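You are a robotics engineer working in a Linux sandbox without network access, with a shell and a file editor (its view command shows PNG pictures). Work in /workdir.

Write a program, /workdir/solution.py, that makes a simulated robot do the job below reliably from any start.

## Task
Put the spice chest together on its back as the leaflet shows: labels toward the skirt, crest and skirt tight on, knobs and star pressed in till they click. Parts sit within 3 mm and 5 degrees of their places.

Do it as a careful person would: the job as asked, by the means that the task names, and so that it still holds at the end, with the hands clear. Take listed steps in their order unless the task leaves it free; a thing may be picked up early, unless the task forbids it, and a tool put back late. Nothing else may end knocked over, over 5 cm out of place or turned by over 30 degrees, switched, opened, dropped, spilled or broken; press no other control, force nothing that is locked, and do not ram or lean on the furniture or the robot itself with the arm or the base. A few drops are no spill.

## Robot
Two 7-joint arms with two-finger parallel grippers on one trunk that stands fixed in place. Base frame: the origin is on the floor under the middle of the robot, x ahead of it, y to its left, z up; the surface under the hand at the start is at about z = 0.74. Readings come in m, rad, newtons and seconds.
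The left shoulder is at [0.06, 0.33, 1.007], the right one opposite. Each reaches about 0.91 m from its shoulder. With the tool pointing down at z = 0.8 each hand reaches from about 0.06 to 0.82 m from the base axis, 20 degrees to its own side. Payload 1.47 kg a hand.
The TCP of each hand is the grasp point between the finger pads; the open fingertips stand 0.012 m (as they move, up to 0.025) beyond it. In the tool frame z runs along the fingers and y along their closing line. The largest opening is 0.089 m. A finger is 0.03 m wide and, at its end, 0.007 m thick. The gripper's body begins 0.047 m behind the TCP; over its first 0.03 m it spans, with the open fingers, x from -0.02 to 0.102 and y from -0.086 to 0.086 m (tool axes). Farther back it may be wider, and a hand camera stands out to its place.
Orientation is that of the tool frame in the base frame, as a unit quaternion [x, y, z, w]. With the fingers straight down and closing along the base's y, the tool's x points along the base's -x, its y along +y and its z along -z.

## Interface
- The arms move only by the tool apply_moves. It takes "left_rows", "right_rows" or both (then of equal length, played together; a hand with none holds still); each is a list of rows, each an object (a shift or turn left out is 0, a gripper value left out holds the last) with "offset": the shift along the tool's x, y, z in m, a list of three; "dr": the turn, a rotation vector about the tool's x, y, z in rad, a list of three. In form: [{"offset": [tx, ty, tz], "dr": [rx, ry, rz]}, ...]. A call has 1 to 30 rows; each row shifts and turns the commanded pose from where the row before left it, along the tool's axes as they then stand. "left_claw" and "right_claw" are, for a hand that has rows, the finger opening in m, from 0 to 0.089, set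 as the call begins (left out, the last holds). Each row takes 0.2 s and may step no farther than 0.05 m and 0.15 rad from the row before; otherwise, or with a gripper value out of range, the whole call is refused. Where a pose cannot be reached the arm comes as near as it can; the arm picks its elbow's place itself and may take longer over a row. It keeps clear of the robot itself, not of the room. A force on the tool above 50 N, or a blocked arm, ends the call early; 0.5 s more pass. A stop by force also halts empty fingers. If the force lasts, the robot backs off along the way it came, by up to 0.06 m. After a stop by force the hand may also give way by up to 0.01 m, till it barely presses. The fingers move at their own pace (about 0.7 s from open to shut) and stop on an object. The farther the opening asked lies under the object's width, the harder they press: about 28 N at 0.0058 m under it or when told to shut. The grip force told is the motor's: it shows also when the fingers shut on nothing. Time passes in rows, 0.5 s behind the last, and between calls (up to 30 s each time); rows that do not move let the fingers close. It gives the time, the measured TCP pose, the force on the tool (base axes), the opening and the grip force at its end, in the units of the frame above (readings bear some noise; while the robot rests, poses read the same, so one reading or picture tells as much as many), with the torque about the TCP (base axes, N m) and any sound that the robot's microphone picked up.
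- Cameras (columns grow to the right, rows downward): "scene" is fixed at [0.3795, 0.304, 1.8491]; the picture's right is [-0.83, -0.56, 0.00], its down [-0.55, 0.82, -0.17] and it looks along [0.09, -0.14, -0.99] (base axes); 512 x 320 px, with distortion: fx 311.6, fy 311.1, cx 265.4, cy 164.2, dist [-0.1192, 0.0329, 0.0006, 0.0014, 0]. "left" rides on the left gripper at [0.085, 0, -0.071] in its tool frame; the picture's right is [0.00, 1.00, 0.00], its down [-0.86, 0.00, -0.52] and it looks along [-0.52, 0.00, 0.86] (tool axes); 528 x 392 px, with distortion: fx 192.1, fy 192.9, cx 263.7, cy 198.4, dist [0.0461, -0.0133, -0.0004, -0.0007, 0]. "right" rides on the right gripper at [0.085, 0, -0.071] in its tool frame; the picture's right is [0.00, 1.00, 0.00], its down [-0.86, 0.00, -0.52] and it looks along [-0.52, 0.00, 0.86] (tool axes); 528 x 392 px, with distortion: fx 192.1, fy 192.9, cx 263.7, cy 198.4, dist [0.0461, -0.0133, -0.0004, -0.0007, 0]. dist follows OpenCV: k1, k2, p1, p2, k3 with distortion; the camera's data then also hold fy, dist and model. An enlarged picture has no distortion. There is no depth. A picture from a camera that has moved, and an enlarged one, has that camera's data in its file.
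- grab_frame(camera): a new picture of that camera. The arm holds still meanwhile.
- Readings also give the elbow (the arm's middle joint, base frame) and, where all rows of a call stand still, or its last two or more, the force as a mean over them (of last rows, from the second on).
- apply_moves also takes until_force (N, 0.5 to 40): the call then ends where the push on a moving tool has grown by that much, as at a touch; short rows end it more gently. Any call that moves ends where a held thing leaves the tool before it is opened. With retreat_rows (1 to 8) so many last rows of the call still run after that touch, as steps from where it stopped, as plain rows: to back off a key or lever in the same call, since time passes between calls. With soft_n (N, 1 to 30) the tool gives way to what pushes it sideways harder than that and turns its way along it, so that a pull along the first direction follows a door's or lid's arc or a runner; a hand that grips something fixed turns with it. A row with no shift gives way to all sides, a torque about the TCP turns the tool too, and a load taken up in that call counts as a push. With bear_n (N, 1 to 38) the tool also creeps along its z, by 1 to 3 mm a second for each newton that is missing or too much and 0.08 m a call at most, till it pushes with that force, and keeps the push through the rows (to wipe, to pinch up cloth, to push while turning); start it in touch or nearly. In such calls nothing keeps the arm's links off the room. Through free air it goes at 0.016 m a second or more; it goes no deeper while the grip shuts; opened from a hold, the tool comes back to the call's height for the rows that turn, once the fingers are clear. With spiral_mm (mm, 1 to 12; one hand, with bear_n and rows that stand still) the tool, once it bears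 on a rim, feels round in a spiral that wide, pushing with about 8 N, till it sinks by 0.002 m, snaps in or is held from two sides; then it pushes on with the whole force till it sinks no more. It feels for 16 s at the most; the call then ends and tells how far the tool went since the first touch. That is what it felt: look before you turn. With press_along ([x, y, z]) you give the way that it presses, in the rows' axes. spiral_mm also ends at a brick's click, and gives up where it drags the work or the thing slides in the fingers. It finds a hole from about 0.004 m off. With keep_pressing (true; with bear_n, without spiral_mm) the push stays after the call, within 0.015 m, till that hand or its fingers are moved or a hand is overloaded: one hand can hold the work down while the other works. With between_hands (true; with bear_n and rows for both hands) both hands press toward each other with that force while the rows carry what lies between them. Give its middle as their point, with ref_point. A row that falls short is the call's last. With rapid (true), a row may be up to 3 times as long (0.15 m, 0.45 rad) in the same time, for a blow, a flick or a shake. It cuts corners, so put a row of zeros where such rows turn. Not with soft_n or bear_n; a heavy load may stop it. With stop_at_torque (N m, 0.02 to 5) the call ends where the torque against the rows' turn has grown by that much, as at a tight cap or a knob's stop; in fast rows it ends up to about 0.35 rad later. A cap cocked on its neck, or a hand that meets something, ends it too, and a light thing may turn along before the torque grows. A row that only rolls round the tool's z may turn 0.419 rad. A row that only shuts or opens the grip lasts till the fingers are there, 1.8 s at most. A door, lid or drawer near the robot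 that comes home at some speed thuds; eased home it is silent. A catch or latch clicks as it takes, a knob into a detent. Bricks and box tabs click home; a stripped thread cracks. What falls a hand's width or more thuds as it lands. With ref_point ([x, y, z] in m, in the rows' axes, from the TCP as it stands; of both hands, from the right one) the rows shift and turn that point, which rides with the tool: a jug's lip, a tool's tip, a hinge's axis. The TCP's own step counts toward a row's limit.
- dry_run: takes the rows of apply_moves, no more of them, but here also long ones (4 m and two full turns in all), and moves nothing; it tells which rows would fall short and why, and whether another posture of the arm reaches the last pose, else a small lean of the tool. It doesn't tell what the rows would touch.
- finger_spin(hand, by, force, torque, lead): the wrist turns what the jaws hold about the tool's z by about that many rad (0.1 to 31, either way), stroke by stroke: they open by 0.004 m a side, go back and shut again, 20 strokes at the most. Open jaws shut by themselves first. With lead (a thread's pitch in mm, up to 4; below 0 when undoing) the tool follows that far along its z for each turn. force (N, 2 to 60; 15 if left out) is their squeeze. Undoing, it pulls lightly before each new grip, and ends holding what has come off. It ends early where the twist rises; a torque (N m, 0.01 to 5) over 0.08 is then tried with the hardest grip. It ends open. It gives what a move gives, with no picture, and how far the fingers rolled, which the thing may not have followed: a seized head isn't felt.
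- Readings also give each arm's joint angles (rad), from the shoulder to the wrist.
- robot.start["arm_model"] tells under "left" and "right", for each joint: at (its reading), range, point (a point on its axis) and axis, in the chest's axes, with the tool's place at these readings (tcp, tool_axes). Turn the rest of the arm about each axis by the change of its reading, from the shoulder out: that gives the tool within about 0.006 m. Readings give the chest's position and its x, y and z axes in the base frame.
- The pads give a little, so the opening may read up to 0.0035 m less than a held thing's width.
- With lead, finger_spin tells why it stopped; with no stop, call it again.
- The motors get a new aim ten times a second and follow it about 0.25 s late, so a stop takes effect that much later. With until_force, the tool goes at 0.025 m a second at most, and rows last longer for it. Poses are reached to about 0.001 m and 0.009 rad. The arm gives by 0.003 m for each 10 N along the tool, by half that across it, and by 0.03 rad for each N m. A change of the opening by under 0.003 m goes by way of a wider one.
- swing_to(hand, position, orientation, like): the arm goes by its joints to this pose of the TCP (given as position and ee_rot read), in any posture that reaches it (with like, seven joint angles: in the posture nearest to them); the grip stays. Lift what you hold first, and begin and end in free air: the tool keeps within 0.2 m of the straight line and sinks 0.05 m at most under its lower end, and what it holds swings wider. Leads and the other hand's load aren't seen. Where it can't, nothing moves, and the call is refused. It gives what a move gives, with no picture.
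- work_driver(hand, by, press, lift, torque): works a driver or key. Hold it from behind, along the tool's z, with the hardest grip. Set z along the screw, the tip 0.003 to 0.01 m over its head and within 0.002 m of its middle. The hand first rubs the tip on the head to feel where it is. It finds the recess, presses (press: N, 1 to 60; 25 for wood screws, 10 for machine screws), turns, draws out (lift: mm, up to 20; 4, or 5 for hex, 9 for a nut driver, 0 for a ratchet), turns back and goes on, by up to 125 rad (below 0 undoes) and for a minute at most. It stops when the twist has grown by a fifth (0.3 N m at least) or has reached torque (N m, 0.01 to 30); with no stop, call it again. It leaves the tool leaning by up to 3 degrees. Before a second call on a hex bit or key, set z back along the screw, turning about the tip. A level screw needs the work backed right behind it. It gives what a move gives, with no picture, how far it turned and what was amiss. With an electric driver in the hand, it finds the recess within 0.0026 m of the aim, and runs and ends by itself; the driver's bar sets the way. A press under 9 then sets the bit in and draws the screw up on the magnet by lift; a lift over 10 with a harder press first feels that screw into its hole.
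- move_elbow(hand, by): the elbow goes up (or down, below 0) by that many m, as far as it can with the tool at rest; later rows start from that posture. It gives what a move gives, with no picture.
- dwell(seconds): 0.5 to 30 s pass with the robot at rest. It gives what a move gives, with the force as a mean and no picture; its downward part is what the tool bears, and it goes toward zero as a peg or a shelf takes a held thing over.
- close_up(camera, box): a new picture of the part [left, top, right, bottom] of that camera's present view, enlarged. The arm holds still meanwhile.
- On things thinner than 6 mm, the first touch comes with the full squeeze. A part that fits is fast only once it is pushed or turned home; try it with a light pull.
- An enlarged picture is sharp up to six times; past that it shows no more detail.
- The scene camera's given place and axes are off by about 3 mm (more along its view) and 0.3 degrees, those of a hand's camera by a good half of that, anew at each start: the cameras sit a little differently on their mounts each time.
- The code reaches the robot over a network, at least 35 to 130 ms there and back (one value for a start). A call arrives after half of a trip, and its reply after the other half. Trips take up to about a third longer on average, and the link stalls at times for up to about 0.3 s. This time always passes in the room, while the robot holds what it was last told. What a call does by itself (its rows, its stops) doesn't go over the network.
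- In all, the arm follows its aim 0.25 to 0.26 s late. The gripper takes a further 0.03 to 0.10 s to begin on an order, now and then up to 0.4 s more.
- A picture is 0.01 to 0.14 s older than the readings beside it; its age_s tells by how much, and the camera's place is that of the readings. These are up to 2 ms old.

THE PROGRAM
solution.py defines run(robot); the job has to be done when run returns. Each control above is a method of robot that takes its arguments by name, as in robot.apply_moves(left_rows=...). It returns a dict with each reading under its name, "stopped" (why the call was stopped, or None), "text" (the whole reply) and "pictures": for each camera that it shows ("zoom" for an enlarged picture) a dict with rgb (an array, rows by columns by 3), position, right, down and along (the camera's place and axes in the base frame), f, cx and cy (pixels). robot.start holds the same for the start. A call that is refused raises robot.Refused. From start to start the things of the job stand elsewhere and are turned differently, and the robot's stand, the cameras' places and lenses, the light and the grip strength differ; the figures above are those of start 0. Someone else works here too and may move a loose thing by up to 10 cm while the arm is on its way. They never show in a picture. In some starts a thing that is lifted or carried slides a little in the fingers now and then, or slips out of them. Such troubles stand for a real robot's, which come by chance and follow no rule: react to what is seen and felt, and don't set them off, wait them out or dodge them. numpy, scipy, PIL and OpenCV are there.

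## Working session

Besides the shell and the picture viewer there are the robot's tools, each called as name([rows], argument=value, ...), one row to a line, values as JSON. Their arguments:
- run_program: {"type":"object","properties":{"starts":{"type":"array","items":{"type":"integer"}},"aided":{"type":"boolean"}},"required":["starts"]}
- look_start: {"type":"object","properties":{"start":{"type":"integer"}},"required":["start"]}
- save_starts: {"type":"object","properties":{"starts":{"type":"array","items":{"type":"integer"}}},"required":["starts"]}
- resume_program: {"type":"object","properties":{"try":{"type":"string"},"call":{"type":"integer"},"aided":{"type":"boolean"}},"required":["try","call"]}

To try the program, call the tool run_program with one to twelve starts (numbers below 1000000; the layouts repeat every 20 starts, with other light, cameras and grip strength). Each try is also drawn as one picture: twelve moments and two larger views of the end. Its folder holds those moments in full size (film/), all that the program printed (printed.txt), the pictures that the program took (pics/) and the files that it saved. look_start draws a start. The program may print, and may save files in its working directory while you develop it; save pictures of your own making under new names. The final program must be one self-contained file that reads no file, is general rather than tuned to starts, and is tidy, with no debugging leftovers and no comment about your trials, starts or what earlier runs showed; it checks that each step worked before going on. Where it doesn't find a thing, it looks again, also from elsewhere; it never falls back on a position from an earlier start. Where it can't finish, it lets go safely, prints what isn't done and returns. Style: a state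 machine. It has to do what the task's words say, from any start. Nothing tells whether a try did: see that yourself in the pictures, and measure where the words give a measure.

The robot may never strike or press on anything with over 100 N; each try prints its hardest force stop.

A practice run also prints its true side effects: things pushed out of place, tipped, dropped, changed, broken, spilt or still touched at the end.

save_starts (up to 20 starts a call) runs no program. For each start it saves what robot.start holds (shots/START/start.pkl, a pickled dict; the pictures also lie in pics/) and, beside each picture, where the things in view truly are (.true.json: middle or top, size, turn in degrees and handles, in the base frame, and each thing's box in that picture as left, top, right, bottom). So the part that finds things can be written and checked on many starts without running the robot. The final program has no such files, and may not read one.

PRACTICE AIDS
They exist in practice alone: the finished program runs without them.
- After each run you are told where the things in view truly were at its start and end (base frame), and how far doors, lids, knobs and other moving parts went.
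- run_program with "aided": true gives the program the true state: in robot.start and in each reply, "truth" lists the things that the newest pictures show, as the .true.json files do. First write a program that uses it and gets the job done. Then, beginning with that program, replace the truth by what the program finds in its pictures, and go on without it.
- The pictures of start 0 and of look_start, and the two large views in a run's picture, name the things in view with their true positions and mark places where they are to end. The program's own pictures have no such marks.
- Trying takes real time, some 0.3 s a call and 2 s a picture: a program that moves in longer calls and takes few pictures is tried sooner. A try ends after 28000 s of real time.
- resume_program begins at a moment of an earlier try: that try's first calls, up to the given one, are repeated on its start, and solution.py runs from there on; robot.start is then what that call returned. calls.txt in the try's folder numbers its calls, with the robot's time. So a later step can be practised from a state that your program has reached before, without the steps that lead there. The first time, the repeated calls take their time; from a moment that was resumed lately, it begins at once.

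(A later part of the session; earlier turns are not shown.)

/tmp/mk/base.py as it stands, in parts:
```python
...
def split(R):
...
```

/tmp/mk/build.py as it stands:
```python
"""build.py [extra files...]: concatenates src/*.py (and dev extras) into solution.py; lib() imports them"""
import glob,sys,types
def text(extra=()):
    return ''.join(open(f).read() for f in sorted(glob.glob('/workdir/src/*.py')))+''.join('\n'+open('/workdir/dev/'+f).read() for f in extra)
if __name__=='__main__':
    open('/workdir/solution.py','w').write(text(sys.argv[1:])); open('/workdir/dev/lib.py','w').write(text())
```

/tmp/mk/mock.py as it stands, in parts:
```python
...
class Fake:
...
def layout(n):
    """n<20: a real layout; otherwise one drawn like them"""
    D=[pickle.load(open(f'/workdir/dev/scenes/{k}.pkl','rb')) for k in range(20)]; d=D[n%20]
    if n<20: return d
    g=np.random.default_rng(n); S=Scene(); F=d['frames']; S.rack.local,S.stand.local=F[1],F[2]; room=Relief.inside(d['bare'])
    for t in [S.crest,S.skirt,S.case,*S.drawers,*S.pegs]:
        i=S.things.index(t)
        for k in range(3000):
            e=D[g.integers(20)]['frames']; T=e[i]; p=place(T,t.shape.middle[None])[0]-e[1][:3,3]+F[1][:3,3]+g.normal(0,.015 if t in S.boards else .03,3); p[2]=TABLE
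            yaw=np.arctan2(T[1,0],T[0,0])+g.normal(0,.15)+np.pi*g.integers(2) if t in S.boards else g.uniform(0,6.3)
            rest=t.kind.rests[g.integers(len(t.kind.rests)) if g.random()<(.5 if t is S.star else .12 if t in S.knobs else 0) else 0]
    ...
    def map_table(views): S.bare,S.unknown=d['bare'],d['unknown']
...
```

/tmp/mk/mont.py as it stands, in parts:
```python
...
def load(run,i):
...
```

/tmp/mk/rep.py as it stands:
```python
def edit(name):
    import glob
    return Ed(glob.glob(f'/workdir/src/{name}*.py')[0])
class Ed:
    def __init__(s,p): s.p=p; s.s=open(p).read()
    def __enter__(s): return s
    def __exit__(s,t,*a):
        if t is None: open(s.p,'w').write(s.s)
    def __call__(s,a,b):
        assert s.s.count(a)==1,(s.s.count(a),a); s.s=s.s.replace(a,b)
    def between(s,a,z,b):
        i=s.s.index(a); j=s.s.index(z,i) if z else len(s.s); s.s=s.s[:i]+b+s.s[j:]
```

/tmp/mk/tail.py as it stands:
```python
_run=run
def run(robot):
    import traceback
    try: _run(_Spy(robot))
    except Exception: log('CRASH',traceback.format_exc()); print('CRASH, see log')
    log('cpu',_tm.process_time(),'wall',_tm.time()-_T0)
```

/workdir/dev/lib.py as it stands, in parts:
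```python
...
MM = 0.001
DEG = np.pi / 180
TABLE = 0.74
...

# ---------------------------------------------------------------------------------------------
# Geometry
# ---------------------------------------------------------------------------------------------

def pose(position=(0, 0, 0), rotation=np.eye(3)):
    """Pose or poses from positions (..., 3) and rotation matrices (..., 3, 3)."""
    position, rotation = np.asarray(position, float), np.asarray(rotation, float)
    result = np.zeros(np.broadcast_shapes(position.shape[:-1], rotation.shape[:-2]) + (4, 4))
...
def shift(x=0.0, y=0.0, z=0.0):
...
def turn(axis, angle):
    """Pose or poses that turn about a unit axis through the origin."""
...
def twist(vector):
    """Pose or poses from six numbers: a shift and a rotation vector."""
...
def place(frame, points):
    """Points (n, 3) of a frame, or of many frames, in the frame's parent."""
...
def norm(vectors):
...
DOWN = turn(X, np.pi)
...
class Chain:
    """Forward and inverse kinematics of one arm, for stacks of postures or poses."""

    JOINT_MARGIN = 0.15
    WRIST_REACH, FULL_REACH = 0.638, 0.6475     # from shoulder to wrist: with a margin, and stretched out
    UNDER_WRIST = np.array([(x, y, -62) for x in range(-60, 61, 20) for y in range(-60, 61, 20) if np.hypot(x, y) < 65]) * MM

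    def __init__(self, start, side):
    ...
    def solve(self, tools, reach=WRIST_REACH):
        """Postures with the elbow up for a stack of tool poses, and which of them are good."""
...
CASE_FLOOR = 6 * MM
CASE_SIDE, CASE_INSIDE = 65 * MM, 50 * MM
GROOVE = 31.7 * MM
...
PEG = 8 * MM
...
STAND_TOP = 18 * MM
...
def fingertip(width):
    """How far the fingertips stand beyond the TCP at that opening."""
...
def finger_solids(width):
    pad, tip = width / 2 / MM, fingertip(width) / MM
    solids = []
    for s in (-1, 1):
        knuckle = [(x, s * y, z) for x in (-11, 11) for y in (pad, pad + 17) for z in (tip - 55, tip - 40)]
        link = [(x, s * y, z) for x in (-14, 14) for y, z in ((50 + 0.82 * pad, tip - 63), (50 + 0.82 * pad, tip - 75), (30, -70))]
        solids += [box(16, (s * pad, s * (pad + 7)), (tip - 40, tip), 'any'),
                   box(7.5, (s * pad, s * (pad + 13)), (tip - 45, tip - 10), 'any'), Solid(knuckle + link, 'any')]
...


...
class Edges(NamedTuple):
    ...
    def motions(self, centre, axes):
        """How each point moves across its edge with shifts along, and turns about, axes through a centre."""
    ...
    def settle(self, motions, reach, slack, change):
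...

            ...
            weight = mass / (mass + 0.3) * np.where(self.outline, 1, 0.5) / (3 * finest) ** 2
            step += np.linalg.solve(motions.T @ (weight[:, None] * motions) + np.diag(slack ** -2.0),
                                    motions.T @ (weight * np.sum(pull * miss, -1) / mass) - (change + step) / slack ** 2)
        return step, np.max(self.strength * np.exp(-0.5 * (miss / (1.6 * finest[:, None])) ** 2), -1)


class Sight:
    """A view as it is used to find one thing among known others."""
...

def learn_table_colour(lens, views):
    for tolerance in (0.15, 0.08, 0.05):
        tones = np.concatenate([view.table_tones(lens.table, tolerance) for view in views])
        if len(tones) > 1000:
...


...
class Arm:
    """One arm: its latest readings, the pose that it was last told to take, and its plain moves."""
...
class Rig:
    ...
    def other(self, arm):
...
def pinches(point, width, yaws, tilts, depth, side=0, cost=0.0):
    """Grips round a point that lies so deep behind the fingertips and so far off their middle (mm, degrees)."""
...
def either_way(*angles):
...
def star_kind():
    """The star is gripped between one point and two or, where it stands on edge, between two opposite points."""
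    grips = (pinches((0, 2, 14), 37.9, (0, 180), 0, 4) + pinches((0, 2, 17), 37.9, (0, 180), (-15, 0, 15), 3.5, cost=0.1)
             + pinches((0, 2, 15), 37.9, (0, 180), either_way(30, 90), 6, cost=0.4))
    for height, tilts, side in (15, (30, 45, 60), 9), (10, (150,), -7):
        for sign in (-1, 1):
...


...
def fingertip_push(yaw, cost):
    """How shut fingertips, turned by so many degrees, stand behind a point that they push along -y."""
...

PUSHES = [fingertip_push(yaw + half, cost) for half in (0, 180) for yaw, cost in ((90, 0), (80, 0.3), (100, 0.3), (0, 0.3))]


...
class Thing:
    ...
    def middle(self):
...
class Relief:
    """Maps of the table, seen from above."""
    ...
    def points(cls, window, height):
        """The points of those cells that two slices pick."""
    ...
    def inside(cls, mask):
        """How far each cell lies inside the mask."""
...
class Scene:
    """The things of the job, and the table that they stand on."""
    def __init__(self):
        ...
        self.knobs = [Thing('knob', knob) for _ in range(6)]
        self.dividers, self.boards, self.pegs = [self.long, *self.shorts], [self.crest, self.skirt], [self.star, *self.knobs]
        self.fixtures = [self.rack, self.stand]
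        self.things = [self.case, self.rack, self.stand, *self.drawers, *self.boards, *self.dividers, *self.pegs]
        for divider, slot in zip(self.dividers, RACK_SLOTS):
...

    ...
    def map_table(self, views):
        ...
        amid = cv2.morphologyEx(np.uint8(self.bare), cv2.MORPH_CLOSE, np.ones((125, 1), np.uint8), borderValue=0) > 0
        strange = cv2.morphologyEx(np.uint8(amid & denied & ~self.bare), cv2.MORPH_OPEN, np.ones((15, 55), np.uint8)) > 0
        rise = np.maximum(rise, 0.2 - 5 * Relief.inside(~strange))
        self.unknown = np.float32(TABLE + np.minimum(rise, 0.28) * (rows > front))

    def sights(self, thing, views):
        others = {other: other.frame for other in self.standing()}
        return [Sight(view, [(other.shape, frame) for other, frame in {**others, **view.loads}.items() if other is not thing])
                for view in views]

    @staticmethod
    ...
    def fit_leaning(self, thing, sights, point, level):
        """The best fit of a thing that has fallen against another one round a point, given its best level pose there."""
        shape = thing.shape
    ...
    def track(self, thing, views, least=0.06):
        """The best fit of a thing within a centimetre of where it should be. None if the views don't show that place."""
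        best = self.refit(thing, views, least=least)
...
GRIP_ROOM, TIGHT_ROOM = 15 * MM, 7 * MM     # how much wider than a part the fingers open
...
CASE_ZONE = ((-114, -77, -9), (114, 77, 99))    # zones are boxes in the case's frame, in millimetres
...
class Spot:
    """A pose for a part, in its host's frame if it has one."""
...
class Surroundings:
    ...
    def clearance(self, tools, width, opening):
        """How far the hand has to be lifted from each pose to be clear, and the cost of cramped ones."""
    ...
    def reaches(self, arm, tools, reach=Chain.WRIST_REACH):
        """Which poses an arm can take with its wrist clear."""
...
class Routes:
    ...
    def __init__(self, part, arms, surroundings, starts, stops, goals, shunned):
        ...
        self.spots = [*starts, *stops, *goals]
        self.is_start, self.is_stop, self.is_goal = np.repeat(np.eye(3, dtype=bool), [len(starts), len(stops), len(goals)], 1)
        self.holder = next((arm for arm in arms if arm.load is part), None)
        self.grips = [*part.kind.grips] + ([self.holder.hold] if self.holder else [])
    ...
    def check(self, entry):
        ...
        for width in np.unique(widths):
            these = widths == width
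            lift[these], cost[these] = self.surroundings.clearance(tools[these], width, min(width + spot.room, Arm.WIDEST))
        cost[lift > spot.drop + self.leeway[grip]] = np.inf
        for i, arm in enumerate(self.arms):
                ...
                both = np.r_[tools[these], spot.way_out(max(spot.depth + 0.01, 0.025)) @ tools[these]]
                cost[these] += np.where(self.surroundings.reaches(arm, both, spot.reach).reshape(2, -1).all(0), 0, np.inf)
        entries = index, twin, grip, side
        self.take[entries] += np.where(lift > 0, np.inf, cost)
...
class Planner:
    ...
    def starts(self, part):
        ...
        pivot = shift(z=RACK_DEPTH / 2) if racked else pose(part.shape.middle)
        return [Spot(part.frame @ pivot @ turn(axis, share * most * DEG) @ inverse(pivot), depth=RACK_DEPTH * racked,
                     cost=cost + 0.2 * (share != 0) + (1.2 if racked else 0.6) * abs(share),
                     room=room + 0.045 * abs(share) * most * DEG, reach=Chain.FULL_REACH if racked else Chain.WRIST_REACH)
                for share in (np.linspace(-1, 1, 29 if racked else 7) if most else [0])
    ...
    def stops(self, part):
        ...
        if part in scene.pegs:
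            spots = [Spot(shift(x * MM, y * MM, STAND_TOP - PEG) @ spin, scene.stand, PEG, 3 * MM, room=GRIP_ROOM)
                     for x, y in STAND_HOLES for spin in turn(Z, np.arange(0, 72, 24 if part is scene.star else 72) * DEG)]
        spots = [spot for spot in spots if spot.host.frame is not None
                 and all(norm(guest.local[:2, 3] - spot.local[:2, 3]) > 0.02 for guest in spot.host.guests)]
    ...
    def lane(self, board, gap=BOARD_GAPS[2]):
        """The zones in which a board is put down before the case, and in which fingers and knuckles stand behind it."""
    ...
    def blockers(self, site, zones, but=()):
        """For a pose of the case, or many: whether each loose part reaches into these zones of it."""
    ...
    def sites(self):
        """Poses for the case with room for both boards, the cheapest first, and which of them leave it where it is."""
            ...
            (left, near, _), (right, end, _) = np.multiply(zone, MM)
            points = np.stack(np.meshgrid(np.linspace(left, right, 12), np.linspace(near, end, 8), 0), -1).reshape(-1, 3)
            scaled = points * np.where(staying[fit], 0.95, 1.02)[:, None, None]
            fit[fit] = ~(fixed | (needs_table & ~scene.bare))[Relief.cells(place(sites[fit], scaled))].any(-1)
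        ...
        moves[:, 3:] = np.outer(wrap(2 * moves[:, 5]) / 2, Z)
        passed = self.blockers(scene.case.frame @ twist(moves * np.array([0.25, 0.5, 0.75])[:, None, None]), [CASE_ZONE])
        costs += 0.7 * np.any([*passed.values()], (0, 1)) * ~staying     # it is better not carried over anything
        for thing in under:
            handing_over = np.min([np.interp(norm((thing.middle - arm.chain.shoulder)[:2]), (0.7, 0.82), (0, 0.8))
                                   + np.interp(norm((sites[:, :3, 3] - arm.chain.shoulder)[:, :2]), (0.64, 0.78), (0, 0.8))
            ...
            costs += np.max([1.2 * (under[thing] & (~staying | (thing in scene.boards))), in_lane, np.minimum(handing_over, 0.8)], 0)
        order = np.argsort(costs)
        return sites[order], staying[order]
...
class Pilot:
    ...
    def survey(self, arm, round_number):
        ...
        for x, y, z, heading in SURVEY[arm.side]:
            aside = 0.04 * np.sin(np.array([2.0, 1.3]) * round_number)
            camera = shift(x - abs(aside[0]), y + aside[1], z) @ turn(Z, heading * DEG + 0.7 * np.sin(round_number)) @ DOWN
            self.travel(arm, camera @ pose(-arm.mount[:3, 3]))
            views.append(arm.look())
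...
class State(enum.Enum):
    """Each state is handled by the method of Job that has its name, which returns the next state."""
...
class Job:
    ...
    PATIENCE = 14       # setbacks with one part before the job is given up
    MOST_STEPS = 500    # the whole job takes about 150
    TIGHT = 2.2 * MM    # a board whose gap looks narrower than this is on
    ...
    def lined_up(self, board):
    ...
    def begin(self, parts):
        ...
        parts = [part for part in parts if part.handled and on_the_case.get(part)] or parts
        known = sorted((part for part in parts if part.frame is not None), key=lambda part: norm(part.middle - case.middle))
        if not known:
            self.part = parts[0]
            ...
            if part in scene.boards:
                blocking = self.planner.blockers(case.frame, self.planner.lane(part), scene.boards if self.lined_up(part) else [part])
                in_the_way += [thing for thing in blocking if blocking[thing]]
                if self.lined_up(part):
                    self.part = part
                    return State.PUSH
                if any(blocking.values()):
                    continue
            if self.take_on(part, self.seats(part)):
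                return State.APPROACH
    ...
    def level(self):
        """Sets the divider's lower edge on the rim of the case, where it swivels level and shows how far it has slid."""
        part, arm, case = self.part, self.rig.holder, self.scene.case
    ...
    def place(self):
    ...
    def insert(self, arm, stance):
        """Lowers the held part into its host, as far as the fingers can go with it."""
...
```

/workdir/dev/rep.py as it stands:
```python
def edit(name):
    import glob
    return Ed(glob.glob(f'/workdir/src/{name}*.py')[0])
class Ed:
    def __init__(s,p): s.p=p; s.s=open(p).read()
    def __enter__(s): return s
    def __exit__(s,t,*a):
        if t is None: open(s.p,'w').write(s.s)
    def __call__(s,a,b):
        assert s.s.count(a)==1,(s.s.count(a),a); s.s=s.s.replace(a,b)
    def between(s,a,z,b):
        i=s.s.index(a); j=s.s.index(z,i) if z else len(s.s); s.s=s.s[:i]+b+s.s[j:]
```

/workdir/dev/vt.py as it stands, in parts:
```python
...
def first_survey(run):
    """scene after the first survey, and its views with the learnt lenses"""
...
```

```bash
cd /workdir; cat > /tmp/e3.py <<'E'
import sys; sys.path.insert(0,'/workdir/dev')
from rep import *
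with edit('20') as r:
    r('''    UNDER_WRIST = np.array([(x, y, -62) for x in range(-60, 61, 20) for y in range(-60, 61, 20) if np.hypot(x, y) < 65]) * MM
''','''    UNDER_WRIST = MM * np.array([(x, y, -62) for x in range(-60, 61, 20) for y in range(-60, 61, 20)
                                 if np.hypot(x, y) < 65])
''')
with edit('30') as r:
    r('''        link = [(x, s * y, z) for x in (-14, 14) for y, z in ((50 + 0.82 * pad, tip - 63), (50 + 0.82 * pad, tip - 75), (30, -70))]
''','''        link = [(x, s * y, z) for x in (-14, 14) for y, z in ((elbow, tip - 63), (elbow, tip - 75), (30, -70))]
''')
    r('''    pad, tip = width / 2 / MM, fingertip(width) / MM
    solids = []
''','''    pad, tip = width / 2 / MM, fingertip(width) / MM
    elbow, solids = 50 + 0.82 * pad, []
''')
    r('CASE_SIDE, CASE_INSIDE = 65 * MM, 50 * MM','CASE_SIDE = 65 * MM')
with edit('40') as r:
    r('''            step += np.linalg.solve(motions.T @ (weight[:, None] * motions) + np.diag(slack ** -2.0),
                                    motions.T @ (weight * np.sum(pull * miss, -1) / mass) - (change + step) / slack ** 2)
''','''            drift = np.sum(pull * miss, -1) / mass
            step += np.linalg.solve(motions.T @ (weight[:, None] * motions) + np.diag(slack ** -2.0),
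                                    motions.T @ (weight * drift) - (change + step) / slack ** 2)
''')
with edit('45') as r:
    r('''

def learn_table_colour''','''

# ---------------------------------------------------------------------------------------------
# Calibration
# ---------------------------------------------------------------------------------------------

def learn_table_colour''')
with edit('55') as r:
    r('''    grips = (pinches((0, 2, 14), 37.9, (0, 180), 0, 4) + pinches((0, 2, 17), 37.9, (0, 180), (-15, 0, 15), 3.5, cost=0.1)
             + pinches((0, 2, 15), 37.9, (0, 180), either_way(30, 90), 6, cost=0.4))
''','''    grips = pinches((0, 2, 14), 37.9, (0, 180), 0, 4)
    grips += pinches((0, 2, 17), 37.9, (0, 180), (-15, 0, 15), 3.5, cost=0.1)
    grips += pinches((0, 2, 15), 37.9, (0, 180), either_way(30, 90), 6, cost=0.4)
''')
    r('''PUSHES = [fingertip_push(yaw + half, cost) for half in (0, 180) for yaw''','''PUSHES = [fingertip_push(yaw + half, cost)
          for half in (0, 180) for yaw''')
with edit('60') as r:
    r('''        self.dividers, self.boards, self.pegs = [self.long, *self.shorts], [self.crest, self.skirt], [self.star, *self.knobs]
        self.fixtures = [self.rack, self.stand]
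''','''        self.dividers, self.boards = [self.long, *self.shorts], [self.crest, self.skirt]
        self.pegs, self.fixtures = [self.star, *self.knobs], [self.rack, self.stand]
''')
    r('''        strange = cv2.morphologyEx(np.uint8(amid & denied & ~self.bare), cv2.MORPH_OPEN, np.ones((15, 55), np.uint8)) > 0
        rise = np.maximum(rise, 0.2 - 5 * Relief.inside(~strange))
''','''        strange = cv2.morphologyEx(np.uint8(amid & denied & ~self.bare), cv2.MORPH_OPEN, np.ones((15, 55), np.uint8))
        rise = np.maximum(rise, 0.2 - 5 * Relief.inside(strange == 0))
''')
    r('''        return [Sight(view, [(other.shape, frame) for other, frame in {**others, **view.loads}.items() if other is not thing])
                for view in views]
''','''        return [Sight(view, [(other.shape, frame) for other, frame in (others | view.loads).items()
                             if other is not thing]) for view in views]
''')
    r('"""The best fit of a thing that has fallen against another one round a point, given its best level pose there."""',
      '"""The best fit of a thing that has fallen against another round a point, given its best level pose there."""')
    r('''"""The best fit of a thing within a centimetre of where it should be. None if the views don't show that place."""''',
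      '''"""The best fit of a thing within a centimetre of where it should be. None if no view shows that place."""''')
with edit('65') as r:
    r('''        self.is_start, self.is_stop, self.is_goal = np.repeat(np.eye(3, dtype=bool), [len(starts), len(stops), len(goals)], 1)
''','''        self.is_start = np.arange(len(self.spots)) < len(starts)
        self.is_goal = np.arange(len(self.spots)) >= len(starts) + len(stops)
''')
    r('''            these = widths == width
            lift[these], cost[these] = self.surroundings.clearance(tools[these], width, min(width + spot.room, Arm.WIDEST))
''','''            these, opening = widths == width, min(width + spot.room, Arm.WIDEST)
            lift[these], cost[these] = self.surroundings.clearance(tools[these], width, opening)
''')
    r('''                cost[these] += np.where(self.surroundings.reaches(arm, both, spot.reach).reshape(2, -1).all(0), 0, np.inf)
''','''                reached = self.surroundings.reaches(arm, both, spot.reach).reshape(2, -1).all(0)
                cost[these] += np.where(reached, 0, np.inf)
''')
    r('''        return [Spot(part.frame @ pivot''','''        reach = Chain.FULL_REACH if racked else Chain.WRIST_REACH
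        return [Spot(part.frame @ pivot''')
    r('reach=Chain.FULL_REACH if racked else Chain.WRIST_REACH)','reach=reach)')
    r('''            spots = [Spot(shift(x * MM, y * MM, STAND_TOP - PEG) @ spin, scene.stand, PEG, 3 * MM, room=GRIP_ROOM)
                     for x, y in STAND_HOLES for spin in turn(Z, np.arange(0, 72, 24 if part is scene.star else 72) * DEG)]
''','''            spins = turn(Z, np.arange(0, 72, 24 if part is scene.star else 72) * DEG)
            spots = [Spot(shift(x * MM, y * MM, STAND_TOP - PEG) @ spin, scene.stand, PEG, 3 * MM, room=GRIP_ROOM)
                     for x, y in STAND_HOLES for spin in spins]
''')
    r('''            points = np.stack(np.meshgrid(np.linspace(left, right, 12), np.linspace(near, end, 8), 0), -1).reshape(-1, 3)
            scaled = points * np.where''','''            points = np.stack(np.meshgrid(np.linspace(left, right, 12), np.linspace(near, end, 8), 0), -1)
            scaled = points.reshape(-1, 3) * np.where''')
    r('''        passed = self.blockers(scene.case.frame @ twist(moves * np.array([0.25, 0.5, 0.75])[:, None, None]), [CASE_ZONE])
''','''        on_the_way = scene.case.frame @ twist(np.multiply.outer([0.25, 0.5, 0.75], moves))
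        passed = self.blockers(on_the_way, [CASE_ZONE])
''')
    r.between('''        for thing in under:
''','''        order = np.argsort(costs)''','''        shoulders = np.array([arm.chain.shoulder[:2] for arm in self.arms])[:, None]
        remote = np.interp(norm(sites[:, :2, 3] - shoulders), (0.64, 0.78), (0, 0.8))
        for thing in under:
            relayed = np.min(remote + np.interp(norm(thing.middle[:2] - shoulders), (0.7, 0.82), (0, 0.8)), 0)
            displaced = 1.2 * (under[thing] & (~staying | (thing in scene.boards)))
            in_lane = beside[thing] * (0.4 if thing in scene.boards else 1)
            costs += np.max([displaced, in_lane, np.minimum(relayed, 0.8)], 0)
''')
with edit('70') as r:
    r('''            aside = 0.04 * np.sin(np.array([2.0, 1.3]) * round_number)
            camera = shift(x - abs(aside[0]), y + aside[1], z) @ turn(Z, heading * DEG + 0.7 * np.sin(round_number)) @ DOWN
''','''            back, aside, turned = (0.04, 0.04, 0.7) * np.sin(np.array([2.0, 1.3, 1.0]) * round_number)
            camera = shift(x - abs(back), y + aside, z) @ turn(Z, heading * DEG + turned) @ DOWN
''')
with edit('80') as r:
    r('''        known = sorted((part for part in parts if part.frame is not None), key=lambda part: norm(part.middle - case.middle))
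''','''        known = [part for part in parts if part.frame is not None]
        known.sort(key=lambda part: norm(part.middle - case.middle))
''')
    r('''                blocking = self.planner.blockers(case.frame, self.planner.lane(part), scene.boards if self.lined_up(part) else [part])
                in_the_way += [thing for thing in blocking if blocking[thing]]
                if self.lined_up(part):
                    self.part = part
                    return State.PUSH
''','''                if self.lined_up(part):
                    self.part = part
                    return State.PUSH
                blocking = self.planner.blockers(case.frame, self.planner.lane(part), [part])
                in_the_way += [thing for thing in blocking if blocking[thing]]
''')
    r("""Sets the divider's lower edge on the rim of the case, where it swivels level and shows how far it has slid.""","""Sets the divider on the rim of the case, where it swivels level and shows how far it has slid.""")
    r('MOST_STEPS = 500    # the whole job takes about 150','MOST_STEPS = 500    # states in all before it is given up')
E
sleep 200; cd dev; python msum.py /tmp/m1.txt /tmp/m2.txt | cut -c1-200; pgrep -f mock.py
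```

```text
4 OK stops 1 [] ['CARRY crest rows left hits -41.3 unknown 38.7 at [578. 497. 781.] tool [581.2, 393.8, 941.2, -96.1, 0.0]']
3 OK stops 0 [] ['CARRY crest rows left hits -40.2 unknown 33.9 at [510. 549. 782.] tool [475.1, 452.7, 935.2, -107.9, 0.0]']
13 OK stops 1 [] ['CARRY crest rows left hits -39.8 unknown 28.2 at [541. 595. 782.] tool [536.9, 488.9, 929.2, 72.6, 0.0]', 'GRIP knob rows left hits 4.9 unknown -11.6 at [444. 130. 752.] tool [444.9
12 of 12
4500
4502
```

```bash
cd /workdir; pkill -f mock.py; python /tmp/e3.py; cat > /tmp/e2.py <<'E'
import sys; sys.path.insert(0,'/workdir/dev')
from rep import *
with edit('60') as r:
    r('''        rise = np.maximum(rise, 0.2 - 5 * Relief.inside(strange == 0))
        self.unknown = np.float32(TABLE + np.minimum(rise, 0.28) * (rows > front))''','''        self.unknown = np.float32(TABLE + np.clip(rise, 0.2 * strange, 0.28) * (rows > front))''')
E
python /tmp/e2.py; python dev/build.py dbg.py tail.py; awk 'length>120 {print FILENAME":"FNR": "$0}' src/*.py; cat > /tmp/t25.py <<'E'
import sys; sys.path.insert(0,'/workdir/dev')
from rp import *
for run in sorted(glob.glob('/workdir/runs/02[34]_start*')):
    S,V=first_survey(run); d=pickle.load(open(run+'/scene1.pkl','rb')); k=int(run.split('start')[1])%20
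    S=Scene()
    for t,f in zip(S.things,d['frames']): t.local=f
    S.map_table(V); o=pickle.load(open(f'/workdir/dev/scenes/{k}.pkl','rb')); o['unknown'],o['bare']=S.unknown,S.bare
    pickle.dump(o,open(f'/workdir/dev/scenes/{k}.pkl','wb'))
E
python /tmp/t25.py; cd dev; (python mock.py 0:20:2 > /tmp/m1.txt 2>&1 &) ; python mock.py 1:20:2 > /tmp/m2.txt 2>&1; sleep 20;  python msum.py /tmp/m1.txt /tmp/m2.txt | cut -c1-300
```

```text
13 OK stops 1 [] ['GRIP knob rows left hits 4.9 unknown -11.6 at [444. 130. 752.] tool [444.9, 109.2, 776.6, -125.4, 0.0]']
19 of 19
```

```bash
cd /workdir; pkill -f mock.py; python dev/build.py dbg.py tail.py; cp -r src dev/src_025
```

```text
(no output)
```

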